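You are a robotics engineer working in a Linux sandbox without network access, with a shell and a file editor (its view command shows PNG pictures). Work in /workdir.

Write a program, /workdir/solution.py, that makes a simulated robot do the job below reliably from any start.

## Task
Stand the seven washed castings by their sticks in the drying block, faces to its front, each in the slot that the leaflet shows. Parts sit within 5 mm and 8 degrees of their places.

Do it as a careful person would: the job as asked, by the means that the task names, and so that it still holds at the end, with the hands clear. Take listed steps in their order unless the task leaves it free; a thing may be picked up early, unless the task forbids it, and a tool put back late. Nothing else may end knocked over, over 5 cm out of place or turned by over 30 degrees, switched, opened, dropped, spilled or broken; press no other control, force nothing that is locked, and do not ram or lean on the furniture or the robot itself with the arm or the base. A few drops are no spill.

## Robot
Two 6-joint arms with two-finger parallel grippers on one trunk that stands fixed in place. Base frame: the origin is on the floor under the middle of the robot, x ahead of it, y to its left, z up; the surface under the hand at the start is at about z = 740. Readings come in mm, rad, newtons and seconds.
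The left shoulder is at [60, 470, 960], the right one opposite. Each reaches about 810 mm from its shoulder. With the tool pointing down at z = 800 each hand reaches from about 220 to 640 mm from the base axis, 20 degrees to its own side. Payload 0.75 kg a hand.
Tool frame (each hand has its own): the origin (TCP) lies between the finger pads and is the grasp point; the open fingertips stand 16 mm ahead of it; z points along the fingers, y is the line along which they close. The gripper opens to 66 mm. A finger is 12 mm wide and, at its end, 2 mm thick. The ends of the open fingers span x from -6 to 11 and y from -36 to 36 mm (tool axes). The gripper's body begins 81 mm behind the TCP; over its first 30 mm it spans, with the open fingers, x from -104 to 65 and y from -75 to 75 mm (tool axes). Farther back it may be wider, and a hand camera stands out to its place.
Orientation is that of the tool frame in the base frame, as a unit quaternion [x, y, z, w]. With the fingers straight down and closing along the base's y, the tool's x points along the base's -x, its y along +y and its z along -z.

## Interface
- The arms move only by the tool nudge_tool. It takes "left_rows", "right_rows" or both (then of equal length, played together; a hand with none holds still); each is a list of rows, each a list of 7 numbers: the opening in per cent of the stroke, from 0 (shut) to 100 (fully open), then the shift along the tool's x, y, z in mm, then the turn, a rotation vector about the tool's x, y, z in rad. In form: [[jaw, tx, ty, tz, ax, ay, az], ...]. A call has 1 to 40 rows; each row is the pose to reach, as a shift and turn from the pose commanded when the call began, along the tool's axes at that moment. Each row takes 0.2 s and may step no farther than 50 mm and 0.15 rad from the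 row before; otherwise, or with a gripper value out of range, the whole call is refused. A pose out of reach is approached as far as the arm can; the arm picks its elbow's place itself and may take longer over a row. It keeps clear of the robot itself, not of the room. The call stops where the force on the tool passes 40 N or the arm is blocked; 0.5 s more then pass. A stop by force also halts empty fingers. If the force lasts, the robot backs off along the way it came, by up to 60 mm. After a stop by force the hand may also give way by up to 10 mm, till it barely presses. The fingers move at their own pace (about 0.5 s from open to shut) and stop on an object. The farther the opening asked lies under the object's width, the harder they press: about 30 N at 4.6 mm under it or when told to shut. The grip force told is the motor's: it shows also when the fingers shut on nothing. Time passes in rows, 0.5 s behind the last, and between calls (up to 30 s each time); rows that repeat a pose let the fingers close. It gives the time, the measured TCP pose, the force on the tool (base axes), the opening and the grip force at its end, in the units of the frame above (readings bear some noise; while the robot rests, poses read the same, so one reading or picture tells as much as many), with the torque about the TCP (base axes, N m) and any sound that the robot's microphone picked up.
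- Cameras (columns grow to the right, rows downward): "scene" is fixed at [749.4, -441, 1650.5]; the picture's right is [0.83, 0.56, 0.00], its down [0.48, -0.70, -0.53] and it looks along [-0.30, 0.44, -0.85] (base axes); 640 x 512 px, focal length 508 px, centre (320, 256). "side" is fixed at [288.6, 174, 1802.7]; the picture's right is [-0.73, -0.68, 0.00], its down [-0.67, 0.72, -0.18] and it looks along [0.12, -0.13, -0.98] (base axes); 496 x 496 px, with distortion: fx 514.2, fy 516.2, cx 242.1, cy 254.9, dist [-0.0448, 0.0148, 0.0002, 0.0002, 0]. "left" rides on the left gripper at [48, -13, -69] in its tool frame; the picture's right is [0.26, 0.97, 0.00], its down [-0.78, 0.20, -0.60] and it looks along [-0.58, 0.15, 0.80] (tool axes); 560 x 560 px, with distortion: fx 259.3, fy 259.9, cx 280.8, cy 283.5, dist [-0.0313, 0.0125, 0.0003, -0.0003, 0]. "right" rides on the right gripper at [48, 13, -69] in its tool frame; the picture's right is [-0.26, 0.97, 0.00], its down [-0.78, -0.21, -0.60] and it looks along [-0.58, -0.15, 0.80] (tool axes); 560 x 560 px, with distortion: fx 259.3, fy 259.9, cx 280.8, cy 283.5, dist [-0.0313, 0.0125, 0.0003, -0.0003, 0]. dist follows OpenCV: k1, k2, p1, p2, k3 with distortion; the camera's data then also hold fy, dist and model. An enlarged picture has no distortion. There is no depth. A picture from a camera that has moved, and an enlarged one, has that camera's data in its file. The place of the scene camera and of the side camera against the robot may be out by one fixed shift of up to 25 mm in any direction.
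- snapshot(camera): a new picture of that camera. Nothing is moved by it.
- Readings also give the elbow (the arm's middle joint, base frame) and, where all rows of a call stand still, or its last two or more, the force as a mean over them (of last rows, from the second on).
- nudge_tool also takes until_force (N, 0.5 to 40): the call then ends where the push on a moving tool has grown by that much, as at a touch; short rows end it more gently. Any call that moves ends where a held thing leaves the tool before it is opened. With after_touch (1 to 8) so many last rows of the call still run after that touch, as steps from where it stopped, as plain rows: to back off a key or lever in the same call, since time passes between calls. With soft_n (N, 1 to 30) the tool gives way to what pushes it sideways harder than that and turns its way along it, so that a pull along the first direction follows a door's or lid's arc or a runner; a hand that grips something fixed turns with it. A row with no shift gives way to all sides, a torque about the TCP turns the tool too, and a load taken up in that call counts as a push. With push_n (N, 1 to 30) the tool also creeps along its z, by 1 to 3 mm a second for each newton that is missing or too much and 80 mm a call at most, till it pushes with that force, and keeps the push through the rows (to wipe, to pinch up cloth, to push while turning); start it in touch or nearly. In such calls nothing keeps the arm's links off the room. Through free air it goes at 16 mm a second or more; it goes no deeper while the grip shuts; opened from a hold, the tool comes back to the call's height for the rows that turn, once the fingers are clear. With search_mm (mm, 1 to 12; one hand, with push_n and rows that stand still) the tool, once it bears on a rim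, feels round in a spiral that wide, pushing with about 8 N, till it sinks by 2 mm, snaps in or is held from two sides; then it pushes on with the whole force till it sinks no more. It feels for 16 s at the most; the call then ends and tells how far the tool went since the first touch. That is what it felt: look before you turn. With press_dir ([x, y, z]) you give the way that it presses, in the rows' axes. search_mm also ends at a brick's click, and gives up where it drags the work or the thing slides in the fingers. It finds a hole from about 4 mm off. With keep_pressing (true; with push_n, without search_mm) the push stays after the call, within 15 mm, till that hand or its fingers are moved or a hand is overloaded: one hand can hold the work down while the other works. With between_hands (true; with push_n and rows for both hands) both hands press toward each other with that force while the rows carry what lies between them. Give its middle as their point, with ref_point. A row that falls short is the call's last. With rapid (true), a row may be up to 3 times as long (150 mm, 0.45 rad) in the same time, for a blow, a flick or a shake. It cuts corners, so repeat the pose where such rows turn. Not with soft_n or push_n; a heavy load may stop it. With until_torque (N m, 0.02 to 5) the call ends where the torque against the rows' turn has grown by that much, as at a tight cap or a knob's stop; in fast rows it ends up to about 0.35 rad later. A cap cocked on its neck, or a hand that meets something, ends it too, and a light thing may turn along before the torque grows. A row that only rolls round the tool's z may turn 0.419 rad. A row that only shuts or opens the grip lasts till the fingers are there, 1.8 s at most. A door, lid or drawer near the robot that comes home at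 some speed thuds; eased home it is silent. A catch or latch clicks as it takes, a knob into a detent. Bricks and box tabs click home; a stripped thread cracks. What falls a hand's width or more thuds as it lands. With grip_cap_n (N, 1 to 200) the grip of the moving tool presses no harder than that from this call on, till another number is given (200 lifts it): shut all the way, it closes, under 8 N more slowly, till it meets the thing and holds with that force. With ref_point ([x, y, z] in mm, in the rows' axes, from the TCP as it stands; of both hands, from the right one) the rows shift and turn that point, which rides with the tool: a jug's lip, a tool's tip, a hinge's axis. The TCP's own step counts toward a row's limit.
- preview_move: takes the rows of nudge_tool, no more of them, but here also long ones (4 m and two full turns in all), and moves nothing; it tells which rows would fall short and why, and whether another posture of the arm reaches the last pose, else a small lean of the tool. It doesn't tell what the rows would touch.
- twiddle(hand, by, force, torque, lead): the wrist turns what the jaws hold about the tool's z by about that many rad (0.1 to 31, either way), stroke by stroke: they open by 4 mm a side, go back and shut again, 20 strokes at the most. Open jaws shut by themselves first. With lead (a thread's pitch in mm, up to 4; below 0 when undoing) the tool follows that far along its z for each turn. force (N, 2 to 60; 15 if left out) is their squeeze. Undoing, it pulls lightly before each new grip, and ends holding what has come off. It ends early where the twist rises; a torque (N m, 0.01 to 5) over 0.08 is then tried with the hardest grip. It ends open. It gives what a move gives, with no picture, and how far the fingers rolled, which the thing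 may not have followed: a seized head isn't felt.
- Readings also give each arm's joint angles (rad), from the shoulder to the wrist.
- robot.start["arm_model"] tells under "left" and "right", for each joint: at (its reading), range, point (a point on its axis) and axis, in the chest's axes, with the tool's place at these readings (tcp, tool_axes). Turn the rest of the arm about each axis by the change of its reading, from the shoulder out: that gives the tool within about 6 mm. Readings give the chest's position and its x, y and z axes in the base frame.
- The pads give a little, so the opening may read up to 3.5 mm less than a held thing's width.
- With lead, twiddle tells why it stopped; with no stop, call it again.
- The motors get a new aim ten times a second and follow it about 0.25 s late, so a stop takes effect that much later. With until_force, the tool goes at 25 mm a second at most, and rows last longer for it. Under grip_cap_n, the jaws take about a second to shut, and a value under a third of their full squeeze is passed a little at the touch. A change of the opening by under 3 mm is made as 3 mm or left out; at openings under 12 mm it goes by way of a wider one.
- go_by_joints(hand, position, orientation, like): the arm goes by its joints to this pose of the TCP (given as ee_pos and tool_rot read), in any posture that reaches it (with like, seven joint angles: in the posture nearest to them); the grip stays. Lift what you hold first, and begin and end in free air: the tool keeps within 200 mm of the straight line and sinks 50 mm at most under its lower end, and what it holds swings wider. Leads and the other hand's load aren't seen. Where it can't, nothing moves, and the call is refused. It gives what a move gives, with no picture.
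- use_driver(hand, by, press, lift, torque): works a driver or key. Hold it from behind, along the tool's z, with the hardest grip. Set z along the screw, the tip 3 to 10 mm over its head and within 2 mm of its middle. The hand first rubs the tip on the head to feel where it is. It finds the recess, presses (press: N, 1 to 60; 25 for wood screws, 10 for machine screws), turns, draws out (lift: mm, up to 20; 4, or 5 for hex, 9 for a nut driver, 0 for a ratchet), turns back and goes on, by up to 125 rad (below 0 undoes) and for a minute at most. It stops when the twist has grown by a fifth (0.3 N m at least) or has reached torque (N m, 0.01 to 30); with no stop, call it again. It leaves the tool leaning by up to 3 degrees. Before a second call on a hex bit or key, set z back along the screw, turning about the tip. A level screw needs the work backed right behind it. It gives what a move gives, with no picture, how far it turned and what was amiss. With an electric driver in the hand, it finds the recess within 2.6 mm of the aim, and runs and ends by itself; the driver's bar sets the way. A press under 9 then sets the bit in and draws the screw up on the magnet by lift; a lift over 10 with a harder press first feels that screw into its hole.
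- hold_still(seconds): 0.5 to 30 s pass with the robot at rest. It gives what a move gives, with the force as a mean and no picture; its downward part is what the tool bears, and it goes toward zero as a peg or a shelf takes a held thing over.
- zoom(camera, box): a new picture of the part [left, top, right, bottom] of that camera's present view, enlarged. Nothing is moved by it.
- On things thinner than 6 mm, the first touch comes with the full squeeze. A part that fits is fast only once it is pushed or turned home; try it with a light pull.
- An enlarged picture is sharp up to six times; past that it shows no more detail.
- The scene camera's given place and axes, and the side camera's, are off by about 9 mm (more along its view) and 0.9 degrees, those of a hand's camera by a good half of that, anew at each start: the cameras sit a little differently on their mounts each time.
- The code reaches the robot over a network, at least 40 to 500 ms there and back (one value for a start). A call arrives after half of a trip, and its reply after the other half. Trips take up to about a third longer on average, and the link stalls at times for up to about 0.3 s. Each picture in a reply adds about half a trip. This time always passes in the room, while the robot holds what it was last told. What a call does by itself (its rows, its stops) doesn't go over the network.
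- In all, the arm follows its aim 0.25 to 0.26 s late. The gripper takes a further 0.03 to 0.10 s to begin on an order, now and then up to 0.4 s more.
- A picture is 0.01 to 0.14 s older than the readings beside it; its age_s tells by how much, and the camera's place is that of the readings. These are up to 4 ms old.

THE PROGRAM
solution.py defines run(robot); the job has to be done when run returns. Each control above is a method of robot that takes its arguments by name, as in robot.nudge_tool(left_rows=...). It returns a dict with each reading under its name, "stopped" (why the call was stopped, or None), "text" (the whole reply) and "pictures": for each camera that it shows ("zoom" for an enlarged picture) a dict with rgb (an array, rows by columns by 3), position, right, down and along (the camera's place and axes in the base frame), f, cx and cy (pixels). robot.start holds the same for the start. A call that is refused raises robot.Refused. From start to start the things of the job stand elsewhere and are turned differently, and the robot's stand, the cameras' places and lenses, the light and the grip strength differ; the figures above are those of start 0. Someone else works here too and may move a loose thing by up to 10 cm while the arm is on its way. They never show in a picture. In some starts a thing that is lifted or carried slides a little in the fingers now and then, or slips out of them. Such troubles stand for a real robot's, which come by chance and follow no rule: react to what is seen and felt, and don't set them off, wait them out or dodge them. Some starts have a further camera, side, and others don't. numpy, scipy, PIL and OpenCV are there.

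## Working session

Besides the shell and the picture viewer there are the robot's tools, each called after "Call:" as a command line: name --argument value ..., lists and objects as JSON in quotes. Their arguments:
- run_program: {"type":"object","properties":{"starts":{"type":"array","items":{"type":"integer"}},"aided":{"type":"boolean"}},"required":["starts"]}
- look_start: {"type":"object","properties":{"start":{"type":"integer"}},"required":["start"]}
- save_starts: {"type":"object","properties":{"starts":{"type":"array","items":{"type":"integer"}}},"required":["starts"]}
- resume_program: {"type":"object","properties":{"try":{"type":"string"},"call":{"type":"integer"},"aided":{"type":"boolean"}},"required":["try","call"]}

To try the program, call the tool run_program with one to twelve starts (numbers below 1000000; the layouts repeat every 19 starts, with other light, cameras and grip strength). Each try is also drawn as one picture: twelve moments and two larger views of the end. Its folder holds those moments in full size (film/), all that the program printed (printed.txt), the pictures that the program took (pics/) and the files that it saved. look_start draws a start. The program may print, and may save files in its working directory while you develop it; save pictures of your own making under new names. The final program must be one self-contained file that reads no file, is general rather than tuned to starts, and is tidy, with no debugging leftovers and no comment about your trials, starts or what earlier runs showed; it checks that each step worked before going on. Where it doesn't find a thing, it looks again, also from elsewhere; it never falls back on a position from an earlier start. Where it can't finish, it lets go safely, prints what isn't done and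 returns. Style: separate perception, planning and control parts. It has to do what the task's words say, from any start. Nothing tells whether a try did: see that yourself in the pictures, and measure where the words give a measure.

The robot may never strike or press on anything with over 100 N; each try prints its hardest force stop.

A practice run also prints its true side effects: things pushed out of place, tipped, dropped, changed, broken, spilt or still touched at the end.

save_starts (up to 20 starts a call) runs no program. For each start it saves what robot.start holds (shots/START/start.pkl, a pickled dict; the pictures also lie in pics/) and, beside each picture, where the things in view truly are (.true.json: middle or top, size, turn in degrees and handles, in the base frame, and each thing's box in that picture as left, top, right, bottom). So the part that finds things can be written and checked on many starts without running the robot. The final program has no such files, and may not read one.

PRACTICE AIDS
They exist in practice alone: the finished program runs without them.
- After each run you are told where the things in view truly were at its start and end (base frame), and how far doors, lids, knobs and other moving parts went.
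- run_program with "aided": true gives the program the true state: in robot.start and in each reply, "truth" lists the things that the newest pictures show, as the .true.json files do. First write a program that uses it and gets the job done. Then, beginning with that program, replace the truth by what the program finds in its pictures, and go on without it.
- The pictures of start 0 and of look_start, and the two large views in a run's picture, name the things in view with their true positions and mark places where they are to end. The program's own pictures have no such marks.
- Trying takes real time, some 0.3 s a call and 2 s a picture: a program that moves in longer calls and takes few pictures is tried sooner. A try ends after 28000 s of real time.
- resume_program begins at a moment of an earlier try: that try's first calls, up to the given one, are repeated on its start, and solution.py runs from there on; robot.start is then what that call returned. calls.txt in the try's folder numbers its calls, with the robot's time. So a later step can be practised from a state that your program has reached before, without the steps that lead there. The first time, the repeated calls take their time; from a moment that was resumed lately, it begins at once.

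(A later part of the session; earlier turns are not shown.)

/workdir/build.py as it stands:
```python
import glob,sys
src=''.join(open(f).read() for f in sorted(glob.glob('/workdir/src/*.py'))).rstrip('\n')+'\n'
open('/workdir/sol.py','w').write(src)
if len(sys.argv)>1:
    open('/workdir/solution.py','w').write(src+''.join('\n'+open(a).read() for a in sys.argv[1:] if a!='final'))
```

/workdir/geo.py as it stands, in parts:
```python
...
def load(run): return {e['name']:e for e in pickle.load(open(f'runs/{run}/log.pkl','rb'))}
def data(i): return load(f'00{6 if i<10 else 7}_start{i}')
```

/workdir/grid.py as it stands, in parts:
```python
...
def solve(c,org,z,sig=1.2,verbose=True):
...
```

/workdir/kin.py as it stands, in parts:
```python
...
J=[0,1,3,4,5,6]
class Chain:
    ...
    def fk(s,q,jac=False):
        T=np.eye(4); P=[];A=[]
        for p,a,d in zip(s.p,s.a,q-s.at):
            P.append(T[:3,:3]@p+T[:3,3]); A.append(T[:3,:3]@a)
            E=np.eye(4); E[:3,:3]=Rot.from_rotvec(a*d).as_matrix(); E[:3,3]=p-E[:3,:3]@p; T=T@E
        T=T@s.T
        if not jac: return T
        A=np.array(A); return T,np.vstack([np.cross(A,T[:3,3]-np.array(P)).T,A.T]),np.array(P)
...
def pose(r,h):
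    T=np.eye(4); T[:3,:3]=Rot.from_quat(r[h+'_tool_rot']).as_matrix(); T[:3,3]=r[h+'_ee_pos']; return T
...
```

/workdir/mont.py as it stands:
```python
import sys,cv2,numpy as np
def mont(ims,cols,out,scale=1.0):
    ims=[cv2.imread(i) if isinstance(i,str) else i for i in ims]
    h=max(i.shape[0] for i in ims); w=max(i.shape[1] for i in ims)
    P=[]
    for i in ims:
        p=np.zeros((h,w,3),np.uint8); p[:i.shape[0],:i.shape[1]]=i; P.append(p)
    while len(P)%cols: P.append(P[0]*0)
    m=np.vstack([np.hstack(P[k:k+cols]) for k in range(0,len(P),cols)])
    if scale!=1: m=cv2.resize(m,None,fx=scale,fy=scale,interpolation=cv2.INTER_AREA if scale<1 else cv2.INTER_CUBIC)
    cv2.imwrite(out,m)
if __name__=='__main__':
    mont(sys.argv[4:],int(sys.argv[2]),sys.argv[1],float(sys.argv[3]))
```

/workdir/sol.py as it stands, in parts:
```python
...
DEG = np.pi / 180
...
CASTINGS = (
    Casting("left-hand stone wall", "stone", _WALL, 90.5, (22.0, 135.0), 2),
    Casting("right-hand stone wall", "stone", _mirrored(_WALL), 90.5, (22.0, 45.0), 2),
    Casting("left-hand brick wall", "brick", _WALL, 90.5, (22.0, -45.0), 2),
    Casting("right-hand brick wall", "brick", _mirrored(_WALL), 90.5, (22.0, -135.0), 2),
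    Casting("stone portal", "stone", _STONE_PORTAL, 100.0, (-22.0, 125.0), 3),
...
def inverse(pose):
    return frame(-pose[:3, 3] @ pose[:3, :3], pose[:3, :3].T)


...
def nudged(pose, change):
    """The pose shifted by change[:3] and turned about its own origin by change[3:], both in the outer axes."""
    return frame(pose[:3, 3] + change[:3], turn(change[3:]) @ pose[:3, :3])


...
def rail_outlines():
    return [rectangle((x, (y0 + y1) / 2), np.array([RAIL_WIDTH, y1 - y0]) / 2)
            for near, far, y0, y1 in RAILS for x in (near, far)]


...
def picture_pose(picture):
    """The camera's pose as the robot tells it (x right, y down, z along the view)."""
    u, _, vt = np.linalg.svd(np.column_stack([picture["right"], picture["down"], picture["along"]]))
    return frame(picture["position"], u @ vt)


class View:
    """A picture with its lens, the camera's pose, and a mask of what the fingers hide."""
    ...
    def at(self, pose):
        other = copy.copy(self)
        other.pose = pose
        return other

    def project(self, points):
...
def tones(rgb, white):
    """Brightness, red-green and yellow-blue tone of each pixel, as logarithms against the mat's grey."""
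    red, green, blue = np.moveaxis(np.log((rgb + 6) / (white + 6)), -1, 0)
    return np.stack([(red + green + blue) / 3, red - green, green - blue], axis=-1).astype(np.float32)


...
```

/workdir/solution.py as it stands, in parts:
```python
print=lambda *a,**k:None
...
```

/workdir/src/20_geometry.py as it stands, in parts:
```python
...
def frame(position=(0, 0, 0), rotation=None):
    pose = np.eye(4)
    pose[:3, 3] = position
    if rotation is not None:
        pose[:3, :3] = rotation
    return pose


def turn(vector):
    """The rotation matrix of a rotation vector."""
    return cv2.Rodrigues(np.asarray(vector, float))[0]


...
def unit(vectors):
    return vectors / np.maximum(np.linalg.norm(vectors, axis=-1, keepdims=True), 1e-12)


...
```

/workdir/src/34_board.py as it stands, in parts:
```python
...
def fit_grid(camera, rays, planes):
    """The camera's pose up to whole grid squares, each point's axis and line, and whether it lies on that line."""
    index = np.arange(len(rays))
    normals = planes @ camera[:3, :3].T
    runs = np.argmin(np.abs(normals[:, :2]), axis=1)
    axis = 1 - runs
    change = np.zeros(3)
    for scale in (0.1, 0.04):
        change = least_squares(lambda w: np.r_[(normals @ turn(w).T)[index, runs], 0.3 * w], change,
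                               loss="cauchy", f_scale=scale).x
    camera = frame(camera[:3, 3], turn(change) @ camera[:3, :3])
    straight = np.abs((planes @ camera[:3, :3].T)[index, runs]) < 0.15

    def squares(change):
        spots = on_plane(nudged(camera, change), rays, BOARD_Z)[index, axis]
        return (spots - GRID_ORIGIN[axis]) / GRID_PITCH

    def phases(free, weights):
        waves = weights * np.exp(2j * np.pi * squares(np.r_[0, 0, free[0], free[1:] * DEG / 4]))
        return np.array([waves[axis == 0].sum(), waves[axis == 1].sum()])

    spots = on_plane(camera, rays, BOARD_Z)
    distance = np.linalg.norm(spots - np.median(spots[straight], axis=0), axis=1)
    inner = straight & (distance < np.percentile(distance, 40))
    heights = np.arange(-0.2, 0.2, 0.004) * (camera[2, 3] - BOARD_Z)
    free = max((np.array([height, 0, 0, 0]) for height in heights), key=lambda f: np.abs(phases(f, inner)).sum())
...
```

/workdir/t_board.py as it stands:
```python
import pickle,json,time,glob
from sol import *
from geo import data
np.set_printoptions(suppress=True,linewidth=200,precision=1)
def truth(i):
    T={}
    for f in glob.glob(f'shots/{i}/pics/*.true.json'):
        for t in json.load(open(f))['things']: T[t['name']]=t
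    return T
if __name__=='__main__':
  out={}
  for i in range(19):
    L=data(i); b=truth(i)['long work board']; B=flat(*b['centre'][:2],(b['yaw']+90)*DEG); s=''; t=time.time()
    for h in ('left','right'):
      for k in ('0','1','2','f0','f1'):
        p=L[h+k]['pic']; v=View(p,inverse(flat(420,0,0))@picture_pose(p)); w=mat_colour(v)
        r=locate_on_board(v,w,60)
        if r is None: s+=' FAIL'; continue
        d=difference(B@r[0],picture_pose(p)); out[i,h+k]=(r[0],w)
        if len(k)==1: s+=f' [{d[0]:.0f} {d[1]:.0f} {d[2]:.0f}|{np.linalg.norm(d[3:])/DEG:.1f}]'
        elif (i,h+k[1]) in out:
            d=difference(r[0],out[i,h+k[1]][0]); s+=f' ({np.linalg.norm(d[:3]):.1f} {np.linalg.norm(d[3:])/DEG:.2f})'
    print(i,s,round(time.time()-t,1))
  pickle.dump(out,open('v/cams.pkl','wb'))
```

```bash
cd /workdir && python - <<'E'
import re
s=open('src/34_board.py').read()
old=s[s.index("    index = np.arange(len(rays))\n"):s.index("    def squares(change):")]
new='''    index = np.arange(len(rays))
    normals, sights = planes @ camera[:3, :3].T, unit(rays) @ camera[:3, :3].T
    runs = np.argmin(np.abs(normals[:, :2]), axis=1)
    axis = 1 - runs

    def slants(change):
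        rotation = turn(change).T
        return (normals @ rotation)[index, runs] / np.sqrt(1 - (sights @ rotation)[index, runs] ** 2)

    change = np.zeros(3)
    for scale in (0.1, 0.04):
        change = least_squares(lambda w: np.r_[slants(w), np.tile(0.3 * w, 20)], change, loss="cauchy", f_scale=scale).x
    camera = frame(camera[:3, 3], turn(change) @ camera[:3, :3])
    straight = np.abs(slants(change)) < 0.2

'''
s=s.replace(old,new); open('src/34_board.py','w').write(s)
E
python build.py && python t_board.py
```

```text
0  FAIL [2 -0 15|3.7] [4 2 16|3.4] (0.4 0.10) [-5 -8 -10|3.7] [-5 -7 -8|3.7] [-8 -7 -7|3.4] (1.0 0.19) (0.3 0.07) 4.7
1  [-1 -4 1|3.4] [-1 -4 1|3.3] [-2 -3 2|3.2] (0.9 0.18) (0.8 0.11) [2 -4 -2|1.1] [1 -4 -1|0.9] [-2 -5 -2|0.8] (0.6 0.08) (0.5 0.05) 5.0
2  [9 3 5|4.5] [10 6 4|4.4] [9 8 4|4.2] FAIL (0.6 0.10) [6 5 -4|3.4] [8 2 -4|3.4] [11 1 -4|3.5] (0.3 0.02) (0.6 0.06) 4.8
3  [4 -5 7|1.8] [3 -5 7|1.8] [2 -4 8|1.7] (0.7 0.12) (0.6 0.13) [-3 -7 -1|1.7] [-1 -7 -0|1.8] [1 -7 1|1.9] (1.3 0.25) (0.7 0.08) 4.9
4  [5 3 -2|4.9] [7 4 0|4.7] [8 5 2|4.5] (0.8 0.16) (0.3 0.08) [-4 4 -3|6.7] [-5 7 -8|6.8] [-6 10 -11|6.6] (1.3 0.26) (1.0 0.17) 5.1
5  FAIL [-2 2 -1|2.6] [-3 0 -1|2.5] (0.5 0.07) [3 -4 6|3.6] [4 -6 7|3.4] [4 -8 7|3.1] (0.3 0.03) (0.6 0.18) 5.0
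6  [-0 1 -1|3.3] [0 -0 1|3.3] [-2 1 2|3.1] (1.1 0.21) (0.3 0.15) [-4 -2 10|6.2] [-4 -2 14|6.2] [-4 -4 16|5.7] (0.8 0.17) (1.2 0.15) 5.0
7  [6 -2 2|2.4] [7 -2 1|2.6] [4 -2 1|2.5] (0.7 0.14) (0.5 0.15) [0 5 3|2.3] [-1 5 1|2.4] [-1 7 -1|2.5] (0.3 0.04) (0.8 0.08) 4.8
8  [2 3 -4|0.9] [3 3 -4|1.0] [3 3 -5|0.9] (0.2 0.04) (0.1 0.01) [-2 -0 -9|2.9] [-2 2 -9|3.0] [-4 3 -8|3.2] (0.7 0.16) (0.7 0.07) 4.6
9  [-4 -2 -4|2.4] [-2 -2 -6|2.5] [-2 -2 -8|2.7] (1.6 0.33) (0.2 0.02) [6 -2 3|2.6] [5 -3 3|2.6] [5 -4 2|2.7] (0.5 0.10) (0.8 0.05) 4.7
10  [2 -1 6|1.2] [2 -2 5|1.2] [0 -2 5|1.2] (0.5 0.13) (0.4 0.05) [5 -5 -0|2.8] [6 -5 0|2.6] [7 -6 -1|2.4] (1.6 0.34) (0.4 0.03) 4.8
11  [4 1 1|5.7] [6 3 4|5.1] [9 6 5|4.8] (1.1 0.18) (0.6 0.13) [-6 4 8|5.9] [-6 3 10|5.8] [-5 0 12|5.3] (0.5 0.06) (0.4 0.02) 5.0
12  [-4 10 8|5.8] [-3 9 12|5.4] FAIL (3.0 0.52) (0.8 0.10) [-2 -9 -1|1.1] [-2 -9 -1|0.8] [-2 -10 -2|0.7] (0.9 0.17) (0.6 0.13) 4.8
13  [-9 0 -11|4.2] [-11 -2 -13|4.1] [-14 -5 -13|3.9] (1.9 0.40) (1.0 0.04) [-3 5 2|3.6] [-2 5 2|3.6] [-4 6 2|3.5] (1.2 0.11) (1.2 0.12) 4.8
14  [-3 4 -3|5.4] [-3 1 -6|5.5] [-4 -1 -7|4.9] (1.2 0.25) (0.7 0.12) [-11 -0 10|3.2] [-12 1 8|3.2] [-14 3 6|3.3] (2.3 0.45) (0.4 0.03) 4.8
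15  [5 -5 5|2.9] [3 -6 5|2.9] [0 -6 3|3.0] (1.0 0.19) (0.1 0.04) [-23 14 10|4.6] [-7 8 12|3.5] [-5 8 11|3.3] (15.6 2.98) (0.8 0.13) 4.8
16  [-3 2 10|3.3] [-4 1 8|3.5] [-5 -1 6|3.6] (0.3 0.06) (0.9 0.14) [2 5 8|8.5] [1 6 3|8.6] [-4 8 -1|8.7] (0.7 0.16) (0.7 0.04) 4.8
17  [-2 -0 -1|1.7] [-2 -1 -2|1.9] [-3 -3 -2|2.0] (0.7 0.17) (0.5 0.08) [-1 -3 0|3.4] [1 -4 2|3.5] [-0 -4 3|3.6] (0.7 0.11) (1.4 0.29) 4.8
18  FAIL [-1 5 -3|4.8] [-0 5 -3|4.4] FAIL (0.2 0.05) [2 2 11|5.5] [4 -0 13|5.3] [6 -3 14|5.1] (1.1 0.14) (0.8 0.17) 3.6
```

```bash
cd /workdir && python mont.py v/a.png 4 0.75 runs/006_start0/leftg0.png runs/006_start0/leftg1.png runs/006_start0/rightg0.png runs/006_start0/rightg1.png runs/007_start12/leftg0.png runs/007_start12/leftg1.png runs/007_start12/rightg0.png runs/007_start12/rightg1.png; python - <<'E'
from geo import *
L=data(0)
for k in ('leftg0','leftg1'):
    e=L[k]; print({a:b for a,b in e['pic'].items() if a!='rgb'}, e['r']['left_opening'])
print({a:b for a,b in L['left0']['pic'].items() if a!='rgb'})
E
```

```text
{'position': array([ 311.4,  387.5, 1002.3]), 'right': array([-0.2453,  0.9667, -0.0721]), 'down': array([0.5453, 0.1991, 0.8143]), 'along': array([ 0.8016,  0.1604, -0.576 ]), 'f': 510.1, 'cx': 281.3, 'cy': 327.4, 'age_s': 0.048} 26.0
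{'position': array([ 311.4,  387.6, 1001.8]), 'right': array([-0.2454,  0.9665, -0.0753]), 'down': array([0.544 , 0.2016, 0.8145]), 'along': array([ 0.8024,  0.159 , -0.5752]), 'f': 510.1, 'cx': 281.3, 'cy': 327.4, 'age_s': 0.021} 66.0
{'position': array([ 348.8,  387.1, 1034.9]), 'right': array([-0.2531,  0.9655,  0.0612]), 'down': array([0.8871, 0.2063, 0.4129]), 'along': array([ 0.386 ,  0.1588, -0.9087]), 'f': 259.3, 'cx': 280.8, 'cy': 283.5, 'fy': 259.9, 'dist': array([-0.0313,  0.0125,  0.0003, -0.0003,  0.    ]), 'model': 'radial', 'age_s': 0.047}
```

View /workdir/v/a.png

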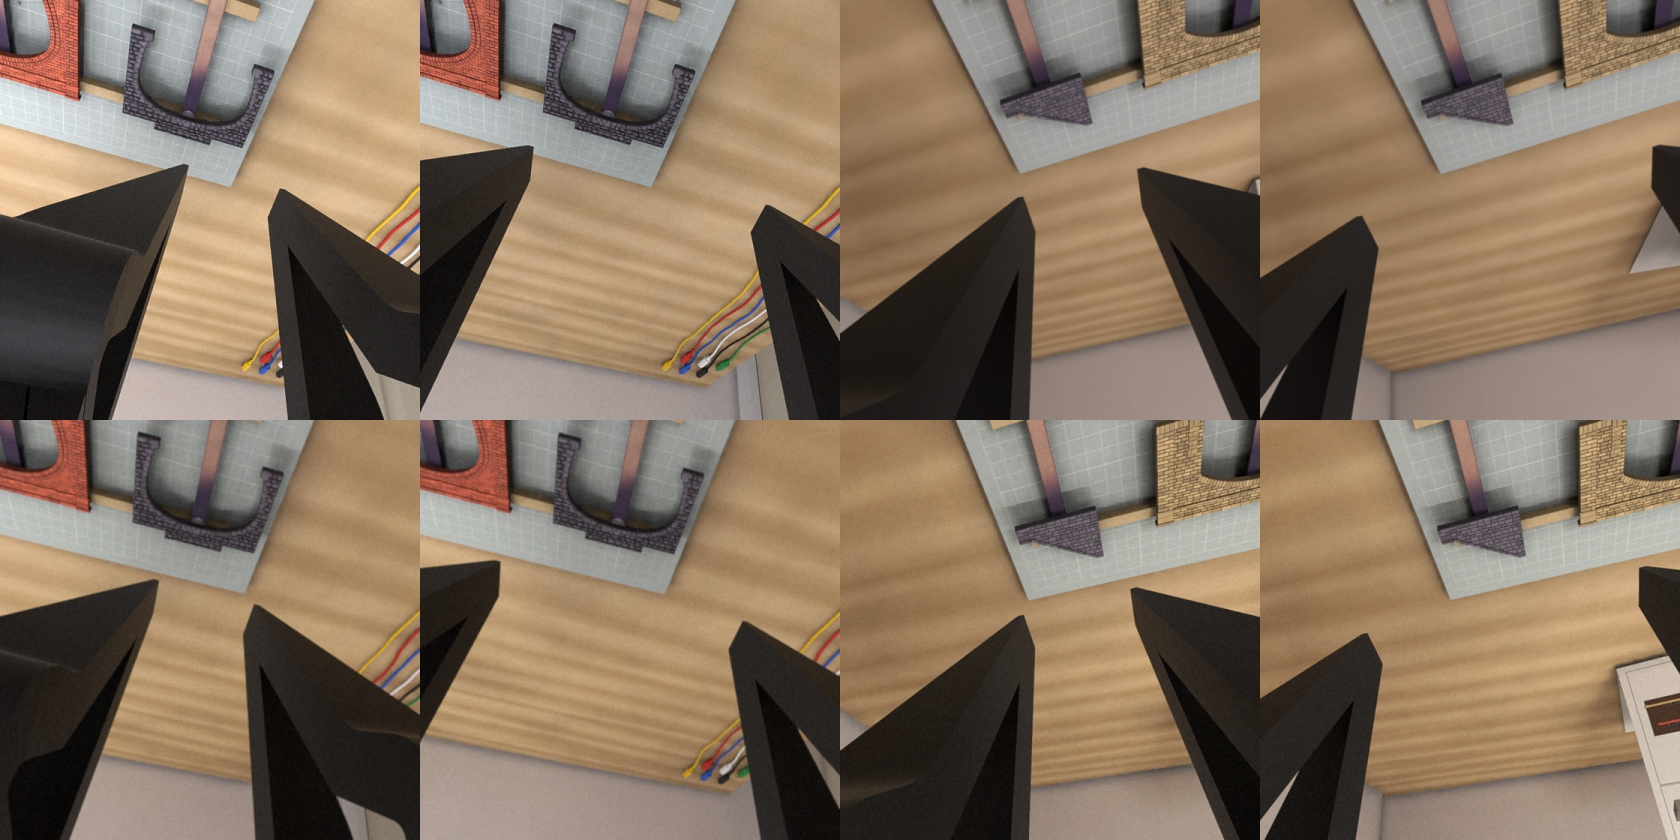

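```bash
cd /workdir && cat > t_fing.py <<'E'
from sol import *
from geo import data
from kin import pose
import pickle
from scipy.sparse import lil_matrix
np.set_printoptions(suppress=True,linewidth=200,precision=2)
def sdf(v):
    g=cv2.GaussianBlur(v.rgb.mean(2),(0,0),1.0); g=cv2.resize(g,None,fx=2,fy=2)
    lo=np.percentile(g,10); hi=np.percentile(g,70)
    m=g<lo+0.42*(hi-lo)
    lab,n=ndimage.label(m); m=np.isin(lab,np.nonzero(np.bincount(lab.ravel())>20000)[0][1:])
    d=(ndimage.distance_transform_edt(~m)-ndimage.distance_transform_edt(m)); d-=0.5*np.sign(d)
    return cv2.resize(d.astype(np.float32)/2,None,fx=.5,fy=.5,interpolation=cv2.INTER_AREA)
D=[]
for i in range(19):
    L=data(i)
    for h in ('left','right'):
        o=[]
        for k in ('g0','g1'):
            e=L[h+k]; M=inverse(pose(e['r'],h))@picture_pose(e['pic']); v=View(e['pic'],M); o.append((v,sdf(v),e['r'][h+'_opening']))
        D.append((i,h,o))
print([ (o[0][0].pose[:3,3].round(1), o[0][2],o[1][2]) for i,h,o in D[:4]])
def verts(p):
    xa,ya,za,xb,xc,zc,xa2,ya2,xc2=p
    return np.array([[xa2,ya2,0],[xa,ya,za],[xb,0,16],[xc,0,zc],[xc2,0,0]])
def pts(p,op,s):
    V=verts(p)+[0,op/2,0]; V[:,1]*=s
    return np.vstack([a+(b-a)*np.array(t)[:,None] for a,b,t in zip(V,V[1:],([.1,.3,.5,.7,.85,.95],[.35,.65],[.2,.5,.8],[.1,.3,.5,.7,.9]))])
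def res1(p,c,h,o):
    r=[]
    for v,d,op in o:
        vv=v.at(nudged(v.pose,c*[1,1,1,DEG,DEG,DEG]))
        for s in (1,-1):
            P=pts(p,op,s); uv=vv.project(P); w=np.ones(len(P))
            if op<40 and s*v.pose[1,3]>0: w[8:]=0
            w=w*((uv>5)&(uv<555)).all(1)
            r.append(w*ndimage.map_coordinates(d,[uv[:,1],uv[:,0]],order=1,mode='nearest'))
    return np.r_[np.concatenate(r),c[:3]/20,c[3:]/1.0]
p=np.array([8,2,16,8,-4,16,10,10,-6.])
C=np.zeros((len(D),6))
for it in range(2):
    for k,(i,h,o) in enumerate(D):
        C[k,:3]=least_squares(lambda c:res1(p,np.r_[c,0,0,0],h,o),C[k,:3],loss='soft_l1',f_scale=3).x
    n=len(res1(p,C[0],*D[0][1:])); S=lil_matrix((n*len(D),9+6*len(D)))
    S[:,:9]=1
    for k in range(len(D)): S[k*n:(k+1)*n,9+6*k:15+6*k]=1
    f=least_squares(lambda x:np.concatenate([res1(x[:9],x[9+6*k:15+6*k],h,o) for k,(i,h,o) in enumerate(D)]),np.r_[p,C.ravel()],jac_sparsity=S,loss='soft_l1',f_scale=1,max_nfev=40,diff_step=1e-3)
    p=f.x[:9]; C=f.x[9:].reshape(-1,6); print(verts(p),np.percentile(np.abs(f.fun),[50,90,99]))
print(C.mean(0),C.std(0)); print(np.c_[C[::2],C[1::2]].round(1))
pickle.dump((p,C),open('v/fing.pkl','wb'))
ims=[]
for k in (0,1,24,25):
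    i,h,o=D[k]
    for v,d,op in o:
        im=v.rgb[...,::-1].astype(np.uint8).copy(); vv=v.at(nudged(v.pose,C[k]*[1,1,1,DEG,DEG,DEG]))
        for s in (1,-1):
            for u in vv.project(pts(p,op,s)): cv2.circle(im,tuple(np.int32(u*16)),24,(0,255,0),-1,cv2.LINE_AA,4)
        ims.append(im[130:450])
from mont import mont; mont(ims,2,'v/a.png')
E
python t_fing.py
```

```text
[(array([ 47.8, -11.3, -69.3]), 26.0, 66.0), (array([ 47.7,  11.6, -68.8]), 26.0, 66.0), (array([ 48.2, -12.8, -68.9]), 26.1, 66.0), (array([ 49.1,  12.1, -68.7]), 26.1, 66.0)]
[[ 9.44  8.79  0.  ]
 [ 6.33  1.43 15.47]
 [ 6.26  0.   16.  ]
 [-3.96  0.   16.76]
 [-6.23  0.    0.  ]] [ 0.5   2.51 10.63]
[[11.68  8.26  0.  ]
 [ 8.33  0.96 15.96]
 [ 7.88  0.   16.  ]
 [-1.57  0.   15.52]
 [-3.85  0.    0.  ]] [0.49 2.22 8.44]
[ 4.94  1.27 -5.04 -0.29 -0.28 -0.68] [26.97 10.68 27.57  2.04  0.42  3.76]
[[   3.7  -11.4   -7.4   -2.2   -0.1   -1.6  167.6   56.5 -170.4   -4.5    0.5  -22. ]
 [   2.2   -4.5    1.6   -1.8   -1.    -0.8   -1.7   -2.1    2.7    1.3   -0.1    1.1]
 [  -2.2    3.2   -0.8    0.    -0.3   -0.3   -4.6   10.8    8.9    3.1   -0.2    1.9]
 [  -0.4   -8.2   -4.1   -1.7   -0.    -0.8   -1.1    0.2    1.4    2.    -0.     1.5]
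 [  -6.5   -5.5    3.8   -3.     0.1   -1.9    3.3    1.9   -0.2    0.3   -0.1    0.2]
 [  -0.5   -0.6   -0.6   -1.2   -0.6   -0.8    0.6   -3.6   -2.2    0.4    0.1    0. ]
 [  -0.4   -0.3    1.7   -1.3   -0.3   -0.6    5.2   -1.    -7.7   -0.    -0.6    0.2]
 [  -4.2   -5.7   -1.5   -2.3   -0.3   -1.2   -0.3    8.5   -2.5    2.    -0.3    1.1]
 [  -3.4   -5.8    6.2   -4.2   -0.3   -2.6   -2.6    0.6    5.1    0.8   -0.3    0.9]
 [  -1.6   -6.3    6.1   -2.3    0.7   -1.7    0.6    3.2    0.8    2.    -0.2    2. ]
 [  -0.9   -3.    -5.4   -0.3   -0.6   -0.8   -5.3   -1.9    0.7    0.6   -0.2    0.6]
 [  -2.3   -6.3    5.    -2.1   -1.2   -1.5    7.2    6.4   -2.6    0.2   -0.5    0.9]
 [   3.7   -3.7   -5.9   -2.6   -0.5   -1.7    0.7    0.6    3.7    3.6    0.2    2.4]
 [   3.6   -1.3    7.5   -1.5    0.4   -1.1    0.4    5.8   -2.     1.6   -0.3    1.3]
 [  -0.8   -4.1    2.2   -2.7   -0.3   -1.8   11.5    0.8   -9.9    0.5   -0.2    1.2]
 [   1.1   -7.4   -3.1   -1.4   -0.4   -1.4    6.8   12.9   -5.9    3.3   -0.7    2.4]
 [   5.2   -2.7   -8.5   -1.7   -0.9   -1.5    2.3    6.1   -6.8    1.4   -1.3    0.9]
 [   0.4   -3.1   -0.3   -0.8   -0.5   -0.8   -0.9    2.3   -0.9    1.8   -0.4    0.4]
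 [   0.7    4.5    3.6   -0.7    0.5   -1.1    0.5   12.4   -3.9    2.4   -0.3    1.3]]
```

View /workdir/v/a.png

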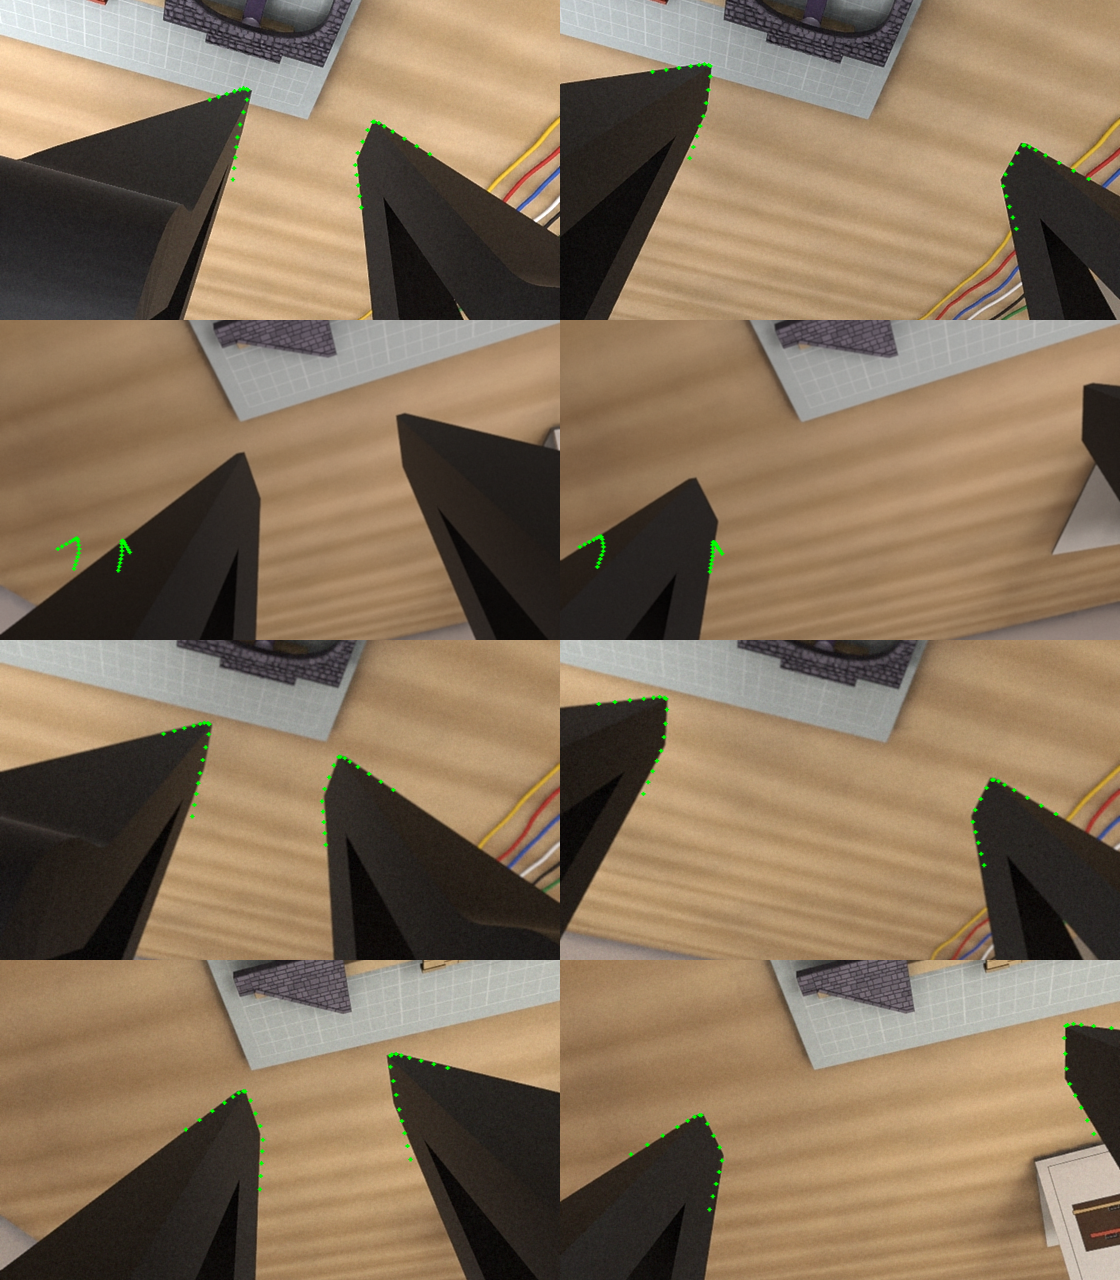

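```bash
cd /workdir && python - <<'E'
s=open('t_fing.py').read()
s=s.replace("""    xa,ya,za,xb,xc,zc,xa2,ya2,xc2=p
    return np.array([[xa2,ya2,0],[xa,ya,za],[xb,0,16],[xc,0,zc],[xc2,0,0]])""","""    xa,ya,za,xb,yb,zb,xc,yc,zc,xa2,ya2,xc2,yc2=p
    return np.array([[xa2,ya2,-4],[xa,ya,za],[xb,yb,zb],[xc,yc,zc],[xc2,yc2,-4]])""")
s=s.replace("c[:3]/20,c[3:]/1.0]","c[:3]/8,c[3:]/0.4]")
a=s.index("p=np.array([8,2"); b=s.index("print(C.mean(0)")
s=s[:a]+'''p=np.array([8,2,16,8,0,16,-3,0,16,11,10,-6,0.]); N=len(p)
C=np.zeros((len(D),6))
def jac(f,x,h):
    return np.array([(f(x+h*e)-f(x-h*e))/(2*h) for e in np.eye(len(x))]).T
for k,(i,h,o) in enumerate(D):
    G=[np.array(g,float) for g in itertools.product((-8,-4,0,4,8),repeat=3)]
    g=min(G,key=lambda c:np.minimum(np.abs(res1(p,np.r_[c,0,0,0],h,o)),15).sum())
    C[k,:3]=least_squares(lambda c:res1(p,np.r_[c,0,0,0],h,o),g,loss='soft_l1',f_scale=3).x
for it in range(25):
    H=np.zeros((N+6*len(D),)*2); b=np.zeros(len(H)); R=[]
    for k,(i,h,o) in enumerate(D):
        f=lambda x:res1(x[:N],x[N:],h,o); x=np.r_[p,C[k]]; r=f(x); J=jac(f,x,0.05); w=1/(1+(r/(3 if it<8 else 1))**2); w[-6:]=1
        ix=np.r_[:N,N+6*k:N+6*k+6]; H[np.ix_(ix,ix)]+=J.T@(J*w[:,None]); b[ix]+=J.T@(w*r); R.append(r[:-6])
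    d=-np.linalg.solve(H+np.eye(len(H))*0.02,b); p=p+d[:N]; C+=d[N:].reshape(-1,6)
    if it%6==0: print(np.percentile(np.abs(R),[50,90,99]),np.abs(d).max())
print(verts(p)); print(np.median(R,0).reshape(4,-1))
'''+s[b:]
open('t_fing.py','w').write(s)
E
python t_fing.py
```

```text
[(array([ 47.8, -11.3, -69.3]), 26.0, 66.0), (array([ 47.7,  11.6, -68.8]), 26.0, 66.0), (array([ 48.2, -12.8, -68.9]), 26.1, 66.0), (array([ 49.1,  12.1, -68.7]), 26.1, 66.0)]
[ 1.56  4.68 11.7 ] 5.602050066979455
[0.38 1.25 2.63] 0.41174637314867507
[0.32 1.31 4.46] 0.1955432828577146
[0.31 1.32 4.98] 0.11636765711088354
[0.3  1.29 5.02] 0.15797730535644533
[[12.18  8.98 -4.  ]
 [ 9.23  2.4  10.7 ]
 [ 7.5   1.13 16.25]
 [-2.92  1.   16.07]
 [-9.68  2.76 -4.  ]]
[[ 0.07  0.07  0.12  0.14  0.14  0.18  0.03  0.15  0.    0.    0.    0.    0.    0.    0.    0.  ]
 [-0.02 -0.03  0.02  0.15  0.11  0.09 -0.05  0.04  0.    0.    0.    0.    0.    0.    0.    0.  ]
 [ 0.   -0.04  0.   -0.11 -0.06 -0.01 -0.3  -0.01 -0.    0.05  0.08 -0.09 -0.13 -0.18 -0.21 -0.54]
 [ 0.   -0.03  0.04  0.03  0.12  0.05 -0.26 -0.01  0.16  0.03  0.01 -0.05 -0.04 -0.02 -0.01  0.12]]
[ 0.91 -0.13 -3.93 -0.03 -0.02  0.  ] [3.57 4.12 5.01 0.37 0.17 0.46]
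[[  4.4  -7.8 -11.8  -0.2   0.2  -0.7   1.6  -6.8   3.9  -0.1   0.2   0.6]
 [  2.   -2.   -2.3  -0.3  -0.3  -0.1  -1.4  -4.8  -0.2  -0.1   0.1   0.3]
 [ -2.1   4.3  -3.5   0.7  -0.1  -0.   -4.1   7.4   4.9   0.7   0.    0.8]
 [  0.6  -5.3  -7.9  -0.1  -0.1   0.   -0.6  -3.   -1.8   0.3   0.1   0.6]
 [ -5.8  -0.   -0.1  -0.1   0.2  -0.3   3.5   0.7  -3.5  -0.5   0.2  -0.2]
 [ -0.3   1.8  -3.9   0.1  -0.3  -0.1   0.9  -5.1  -5.   -0.3   0.2  -0.4]
 [ -0.3   2.   -1.4  -0.1   0.    0.    5.2  -2.1 -11.4  -0.6  -0.2  -0.1]
 [ -3.9  -2.4  -5.2  -0.4  -0.   -0.3   0.1   5.7  -6.5   0.3   0.1   0.3]
 [ -2.6   1.5   1.9  -0.2  -0.1  -0.6  -2.7  -2.1   1.9  -0.7   0.1   0.1]
 [ -0.2  -1.9   3.4  -0.2   0.1   0.2   1.2  -0.5  -2.7   0.    0.    0.9]
 [ -1.1  -1.8  -8.9   0.5  -0.1  -0.4  -5.2  -3.7  -2.2  -0.4  -0.    0.1]
 [ -2.5  -3.    1.1  -0.1  -0.4  -0.5   7.3   4.9  -6.4  -0.8   0.    0.5]
 [  4.    0.4  -9.7  -0.5  -0.1  -0.7   2.   -5.3   0.5   0.7  -0.1   0.7]
 [  4.8   1.4   4.3   0.    0.1  -0.2   0.6   2.8  -5.2   0.    0.    0.5]
 [ -0.2   0.3  -1.3  -0.3  -0.2  -0.6  12.   -1.6 -13.7  -0.4   0.1   0.2]
 [  1.2  -5.   -6.9   0.1   0.1  -0.7   7.1   7.  -11.    0.1   0.    0.9]
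 [  5.    0.5 -12.6  -0.1  -0.3  -0.6   1.8   3.7 -11.    0.   -0.4   0.3]
 [  0.3  -1.2  -3.7   0.3  -0.1  -0.2  -0.8  -0.3  -4.3   0.4  -0.1  -0.2]
 [  1.5   6.8   0.7   0.3   0.3  -0.2   1.1   9.3  -8.1   0.5  -0.1   0.5]]
```

```bash
cd /workdir
python - <<'E'
import pickle,numpy as np
from kin import *
np.set_printoptions(suppress=True,linewidth=200,precision=3)
s=pickle.load(open('shots/0/start.pkl','rb')); print(s.keys())
for h in ('left','right'):
    c=Chain(s,h); print(c.rng.T); T,J,P=c.fk(np.zeros(6),True); print(T,P,J[3:].T,sep='\n')
print({k:v for k,v in s['arm_model'].items() if k not in('left','right')}, s['arm_model']['left'].keys())
print([ (pickle.load(open(f'shots/{i}/start.pkl','rb'))['chest position']) for i in range(6)])
print([ (pickle.load(open(f'shots/{i}/start.pkl','rb'))['pictures']['scene']['position']) for i in range(19)])
E
cat runs/005_start11/solution.py | tail -32
```

```text
dict_keys(['stopped', 'text', 't', 'left_ee_pos', 'left_tool_rot', 'left_contact_force', 'left_ft_torque', 'left_opening', 'left_finger_force', 'left_joint angles', 'left_elbow', 'right_ee_pos', 'right_tool_rot', 'right_contact_force', 'right_ft_torque', 'right_opening', 'right_finger_force', 'right_joint angles', 'right_elbow', 'chest position', 'chest axes', 'pictures', 'arm_model'])
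[[-3.054 -1.815  0.035 -3.054 -1.833 -3.054]
 [ 3.054  1.222  3.107  3.054  2.199  3.054]]
[[   1.       0.001   -0.001  119.554]
 [  -0.001    1.       0.     470.012]
 [   0.001   -0.       1.    1759.858]
 [   0.       0.       0.       1.   ]]
[[  60.     470.     912.   ]
 [  60.     470.     960.   ]
 [ 119.576  469.981 1260.   ]
 [ 119.552  469.984 1460.003]
 [ 119.585  470.019 1560.048]
 [ 119.633  470.026 1664.854]]
[[ 0.  0. -1.]
 [ 0.  1.  0.]
 [ 0.  1.  0.]
 [-0. -0. -1.]
 [ 0.  1. -0.]
 [-0. -0. -1.]]
[[-3.054 -1.815  0.035 -3.054 -1.833 -3.054]
 [ 3.054  1.222  3.107  3.054  2.199  3.054]]
[[   1.      -0.001   -0.001  119.465]
 [   0.001    1.      -0.    -469.918]
 [   0.001    0.       1.    1759.674]
 [   0.       0.       0.       1.   ]]
[[  60.    -470.     912.   ]
 [  60.    -470.     960.   ]
 [ 119.569 -470.021 1260.007]
 [ 119.567 -469.964 1459.999]
 [ 119.564 -469.965 1559.954]
 [ 119.585 -469.976 1664.765]]
[[ 0.  0.  1.]
 [ 0.  1.  0.]
 [ 0.  1.  0.]
 [-0.  0.  1.]
 [ 0.  1. -0.]
 [ 0. -0.  1.]]
{} dict_keys(['at', 'range', 'point', 'axis', 'slides', 'tcp', 'tool_axes'])
[[0.0, 0.2, 959.9], [0.0, -0.0, 959.8], [-0.1, -0.0, 960.0], [-0.2, -0.0, 960.0], [-0.0, -0.1, 960.1], [0.1, 0.1, 960.1]]
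[array([ 749.4, -441. , 1650.5]), array([ 486. ,  653.7, 1483.3]), array([-165.8,  338.2, 1561.8]), array([-158.5, -573.1, 1889.2]), array([ -47.2,  617. , 1926.1]), array([ 145.9, -643.9, 1576. ]), array([ 569. , 1090.3, 1601.7]), array([  35.3, 1222.2, 2014.3]), array([ 649.3,  665. , 1457.4]), array([ 662.5, -601.7, 1542.1]), array([ 283.6,  782.6, 1436.6]), array([-204.7,  467.7, 1449.2]), array([ 647.2,  489.3, 1651.9]), array([ 676. ,  515. , 1563.7]), array([-224.6,  404.9, 1466.4]), array([ 397.7,  620.7, 1591.5]), array([ -54.9,  447. , 1572.7]), array([ 731.9,  396.9, 1653.9]), array([-143.3,  720.1, 2283.2])]
        if jaw is not None: s.jaw[h]=jaw
        D=np.linalg.inv(s.cmd[h])@T; t=D[:3,3]; w=Rot.from_matrix(D[:3,:3]).as_rotvec()
        n=int(max(1,np.ceil(np.linalg.norm(t)/step),np.ceil(np.linalg.norm(w)/0.1)))
        rows=[[s.jaw[h],*(t*k/n),*(w*k/n)] for k in range(1,n+1)]
        rows+=rows[-1:]*hold
        s.r=s.robot.nudge_tool(**{h+'_rows':[[float(v) for v in r] for r in rows]},**kw); s.cmd[h]=T.copy()
        M=pose(s.r,h); 
        print(h,'t',s.r['t'],'cmd',T[:3,3].round(1),'err',(M[:3,3]-T[:3,3]).round(1),np.degrees(Rot.from_matrix(M[:3,:3]@T[:3,:3].T).as_rotvec()).round(1),'F',s.r[h+'_contact_force'],'open',s.r[h+'_opening'],s.r['stopped'],list(s.r.get('pictures',{})))
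        return s.r
    def snap(s,cam,name,box=None):
        r=s.robot.snapshot(camera=cam) if box is None else s.robot.zoom(camera=cam,box=box)
        p=r['pictures'][cam if box is None else 'zoom']
        s.log.append(dict(name=name,cam=cam,pic=p,r={k:v for k,v in s.r.items() if k!='pictures'},truth=r.get('truth')))
        cv2.imwrite(name+'.png',p['rgb'][...,::-1]); return r
    def save(s): pickle.dump(s.log,open('log.pkl','wb'))
def run(robot):
    x=X(robot); rng=np.random.default_rng(0); rec=[]
    x.go('right',mk([330,-330,1000]))
    def go(T,**k):
        r=x.go('left',T,**k); rec.append((T.copy(),{a:b for a,b in r.items() if a!='text'}))
    p=np.array([460,100,870.])
    go(mk(p+[0,0,60],65)); go(mk(p,65)); go(mk(p,65),hold=5); go(mk(p,65),hold=10)
    for ax in range(3):
        for s in [1]*6+[-1]*10+[1]*4:
            p=p+np.eye(3)[ax]*s*1.5; go(mk(p,65))
    for k in range(30):
        go(mk(p+rng.normal(0,4,3),65+rng.normal(0,1),rng.normal(0,1)),step=2)
    p=np.array([330,200,830.])
    go(mk(p+[0,0,100],0)); go(mk(p,-25))
    for k in range(30):
        go(mk(p+rng.normal(0,4,3),-25+rng.normal(0,1),rng.normal(0,1)),step=2)
    pickle.dump(rec,open('rec.pkl','wb'))
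```

```bash
cd /workdir && cat > t_avg.py <<'E'
from sol import *
from geo import data
import pickle
cams=pickle.load(open('v/cams.pkl','rb'))
res=0.4
xs=np.arange(125,-125,-res); ys=np.arange(460,-460,-res)
out={}
for z in (760,762,767.5):
    P=np.stack(np.broadcast_arrays(xs[:,None],ys[None,:],float(z)),-1); S=np.zeros(P.shape,np.float32); W=np.zeros(P.shape[:2],np.float32)
    for i in range(19):
        L=data(i)
        for k in ('leftf0','leftf1','rightf0','rightf1','left2','right2'):
            if (i,k) not in cams or (i,k)==(15,'rightf0'): continue
            pose,w=cams[i,k]; v=View(L[k]['pic'],pose)
            dark=ndimage.binary_opening(cv2.GaussianBlur(v.rgb.max(2),(0,0),1.5)<0.36*w.mean(),iterations=2)
            lab,n=ndimage.label(dark); dark=np.isin(lab,np.nonzero(np.bincount(lab.ravel())>6000)[0][1:])
            v.clear=1-cv2.dilate(dark.astype(np.float32),np.ones((9,9)))
            uv=v.project(P).astype(np.float32); m=(cv2.remap(v.clear,uv,None,cv2.INTER_LINEAR)>.99)*(1 if 'f' in k[-2:] else .15)
            m=m*(np.linalg.norm(P-pose[:3,3],axis=-1)<370)
            S+=cv2.remap(v.rgb/w*180,uv,None,cv2.INTER_CUBIC)*m[...,None]; W+=m
    out[z]=S/np.maximum(W,1e-6)[...,None]
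pickle.dump((out,xs,ys),open('v/avg.pkl','wb'))
im=out[760][...,::-1].clip(0,255).astype(np.uint8).copy()
for o in rail_outlines():
    cv2.polylines(im,[np.int32(np.c_[460-o[:,1],125-o[:,0]]/res*16)],True,(255,0,0),1,cv2.LINE_AA,4)
cv2.imwrite('v/a.png',np.vstack([im[:,:1200],im[:,1100:]]))
E
python t_avg.py
```

```text
(no output)
```

View /workdir/v/a.png

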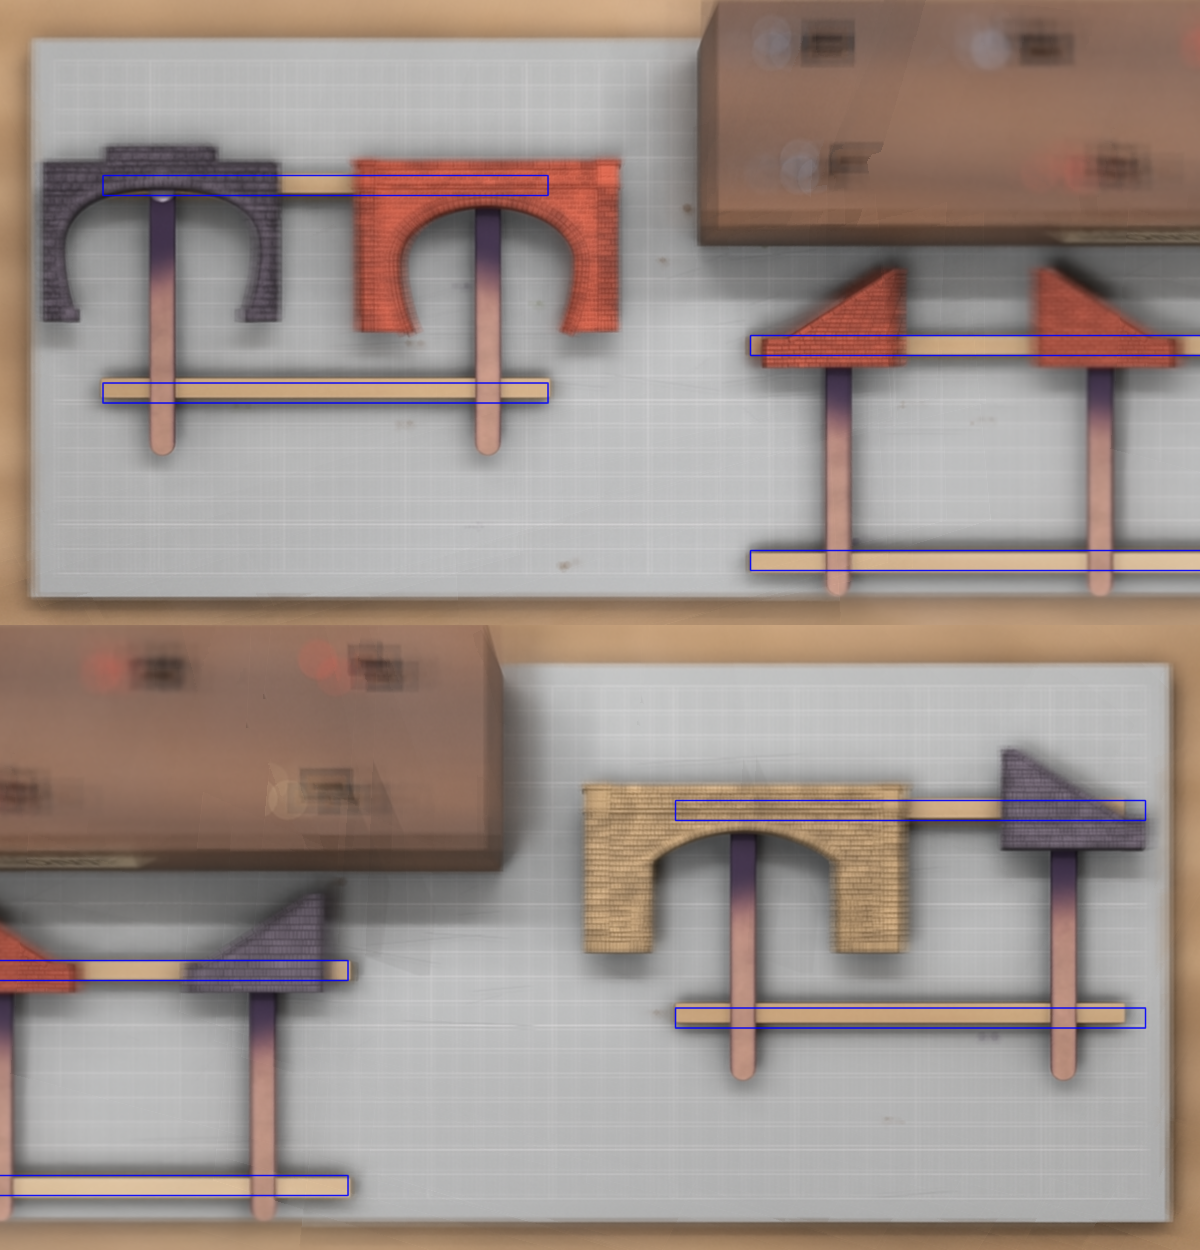

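```bash
cd /workdir && cat > t_avg2.py <<'E'
from sol import *
import pickle
np.set_printoptions(suppress=True,linewidth=200,precision=2)
out,xs,ys=pickle.load(open('v/avg.pkl','rb')); res=.4
def prof(z,a,b,w,ch):
    a=np.array(a,float);b=np.array(b,float); n=int(np.linalg.norm(b-a)/.1); d=unit(b-a); t=np.arange(n)*.1
    P=a+t[:,None,None]*d+np.linspace(-w,w,15)[None,:,None]*d[::-1]
    T=tones(out[z],np.ones(3)*180); im={'y':T[...,2],'r':T[...,1],'l':T[...,0],'R':out[z][...,0]}[ch]
    p=ndimage.map_coordinates(im,[(125-P[...,0])/res,(460-P[...,1])/res],order=3).mean(1); g=ndimage.gaussian_filter1d(p,3,order=1)
    return (a+t[np.argmax(g)]*d)@np.abs(d),(a+t[np.argmin(g)]*d)@np.abs(d)
for x,y in ((-31,335),(51,335),(-99,70),(-13,70),(-99,-40),(-13,-40),(-31,-340),(51,-360)): print('rail',x,y,np.array(prof(760,(x-10,y),(x+10,y),6,'R')))
for x,a,b in ((-30,230,430),(-99,-130,170),(-30,-440,-240)): print('ends',np.array(prof(760,(x,a),(x,b),2,'y')))
tips={}
for n,x,y in ((4,-56,395),(5,-56,265),(2,-112,125),(3,-112,20),(0,-112,-85),(6,-56,-277),(1,-56,-405)):
    e=np.array(prof(762,(x+40,y-10),(x+40,y+10),6,'R')); t=prof(762,(x-8,e.mean()),(x+8,e.mean()),1,'R')[0]; tips[n]=(t,e.mean()); print(CASTINGS[n].name,e.mean(),e[1]-e[0],t)
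ims=[]
for n,(x,y) in tips.items():
    r=.2; u=np.arange(140,30,-r); v=np.arange(70,-70,-r); U,V=np.meshgrid(u,v,indexing='ij')
    im=cv2.remap(out[767.5],((460-y-V)/res).astype(np.float32),((125-x-U)/res).astype(np.float32),cv2.INTER_CUBIC)[...,::-1].clip(0,255).astype(np.uint8).copy()
    o=np.array(CASTINGS[n].outline); cv2.polylines(im,[np.int32(np.c_[70-o[:,1],140-o[:,0]]/r*16)],True,(0,255,0),1,cv2.LINE_AA,4); ims.append(im)
from mont import mont; mont(ims[:4]+ims[5:6]+ims[6:],3,'v/a.png',0.8)
E
python t_avg2.py
```

```text
rail -31 335 [-33.8 -26.2]
rail 51 335 [48.  55.6]
rail -99 70 [-103.7  -96. ]
rail -13 70 [-16.7  -9.1]
rail -99 -40 [-103.7  -96. ]
rail -13 -40 [-16.7  -9.1]
rail -31 -340 [-33.8 -26.2]
rail 51 -360 [48.  55.6]
ends [239.8 420.1]
ends [129.3 160.7]
ends [-400.6 -249.5]
stone portal 394.95 9.100000000000023 -56.6
brick portal 265.1 9.199999999999989 -56.5
left-hand brick wall 125.2 9.200000000000017 -112.7
right-hand brick wall 20.0 8.799999999999997 -112.7
left-hand stone wall -85.19999999999999 9.200000000000003 -112.7
bridge face -277.04999999999995 9.300000000000011 -56.6
right-hand stone wall -405.04999999999995 9.300000000000011 -56.5
```

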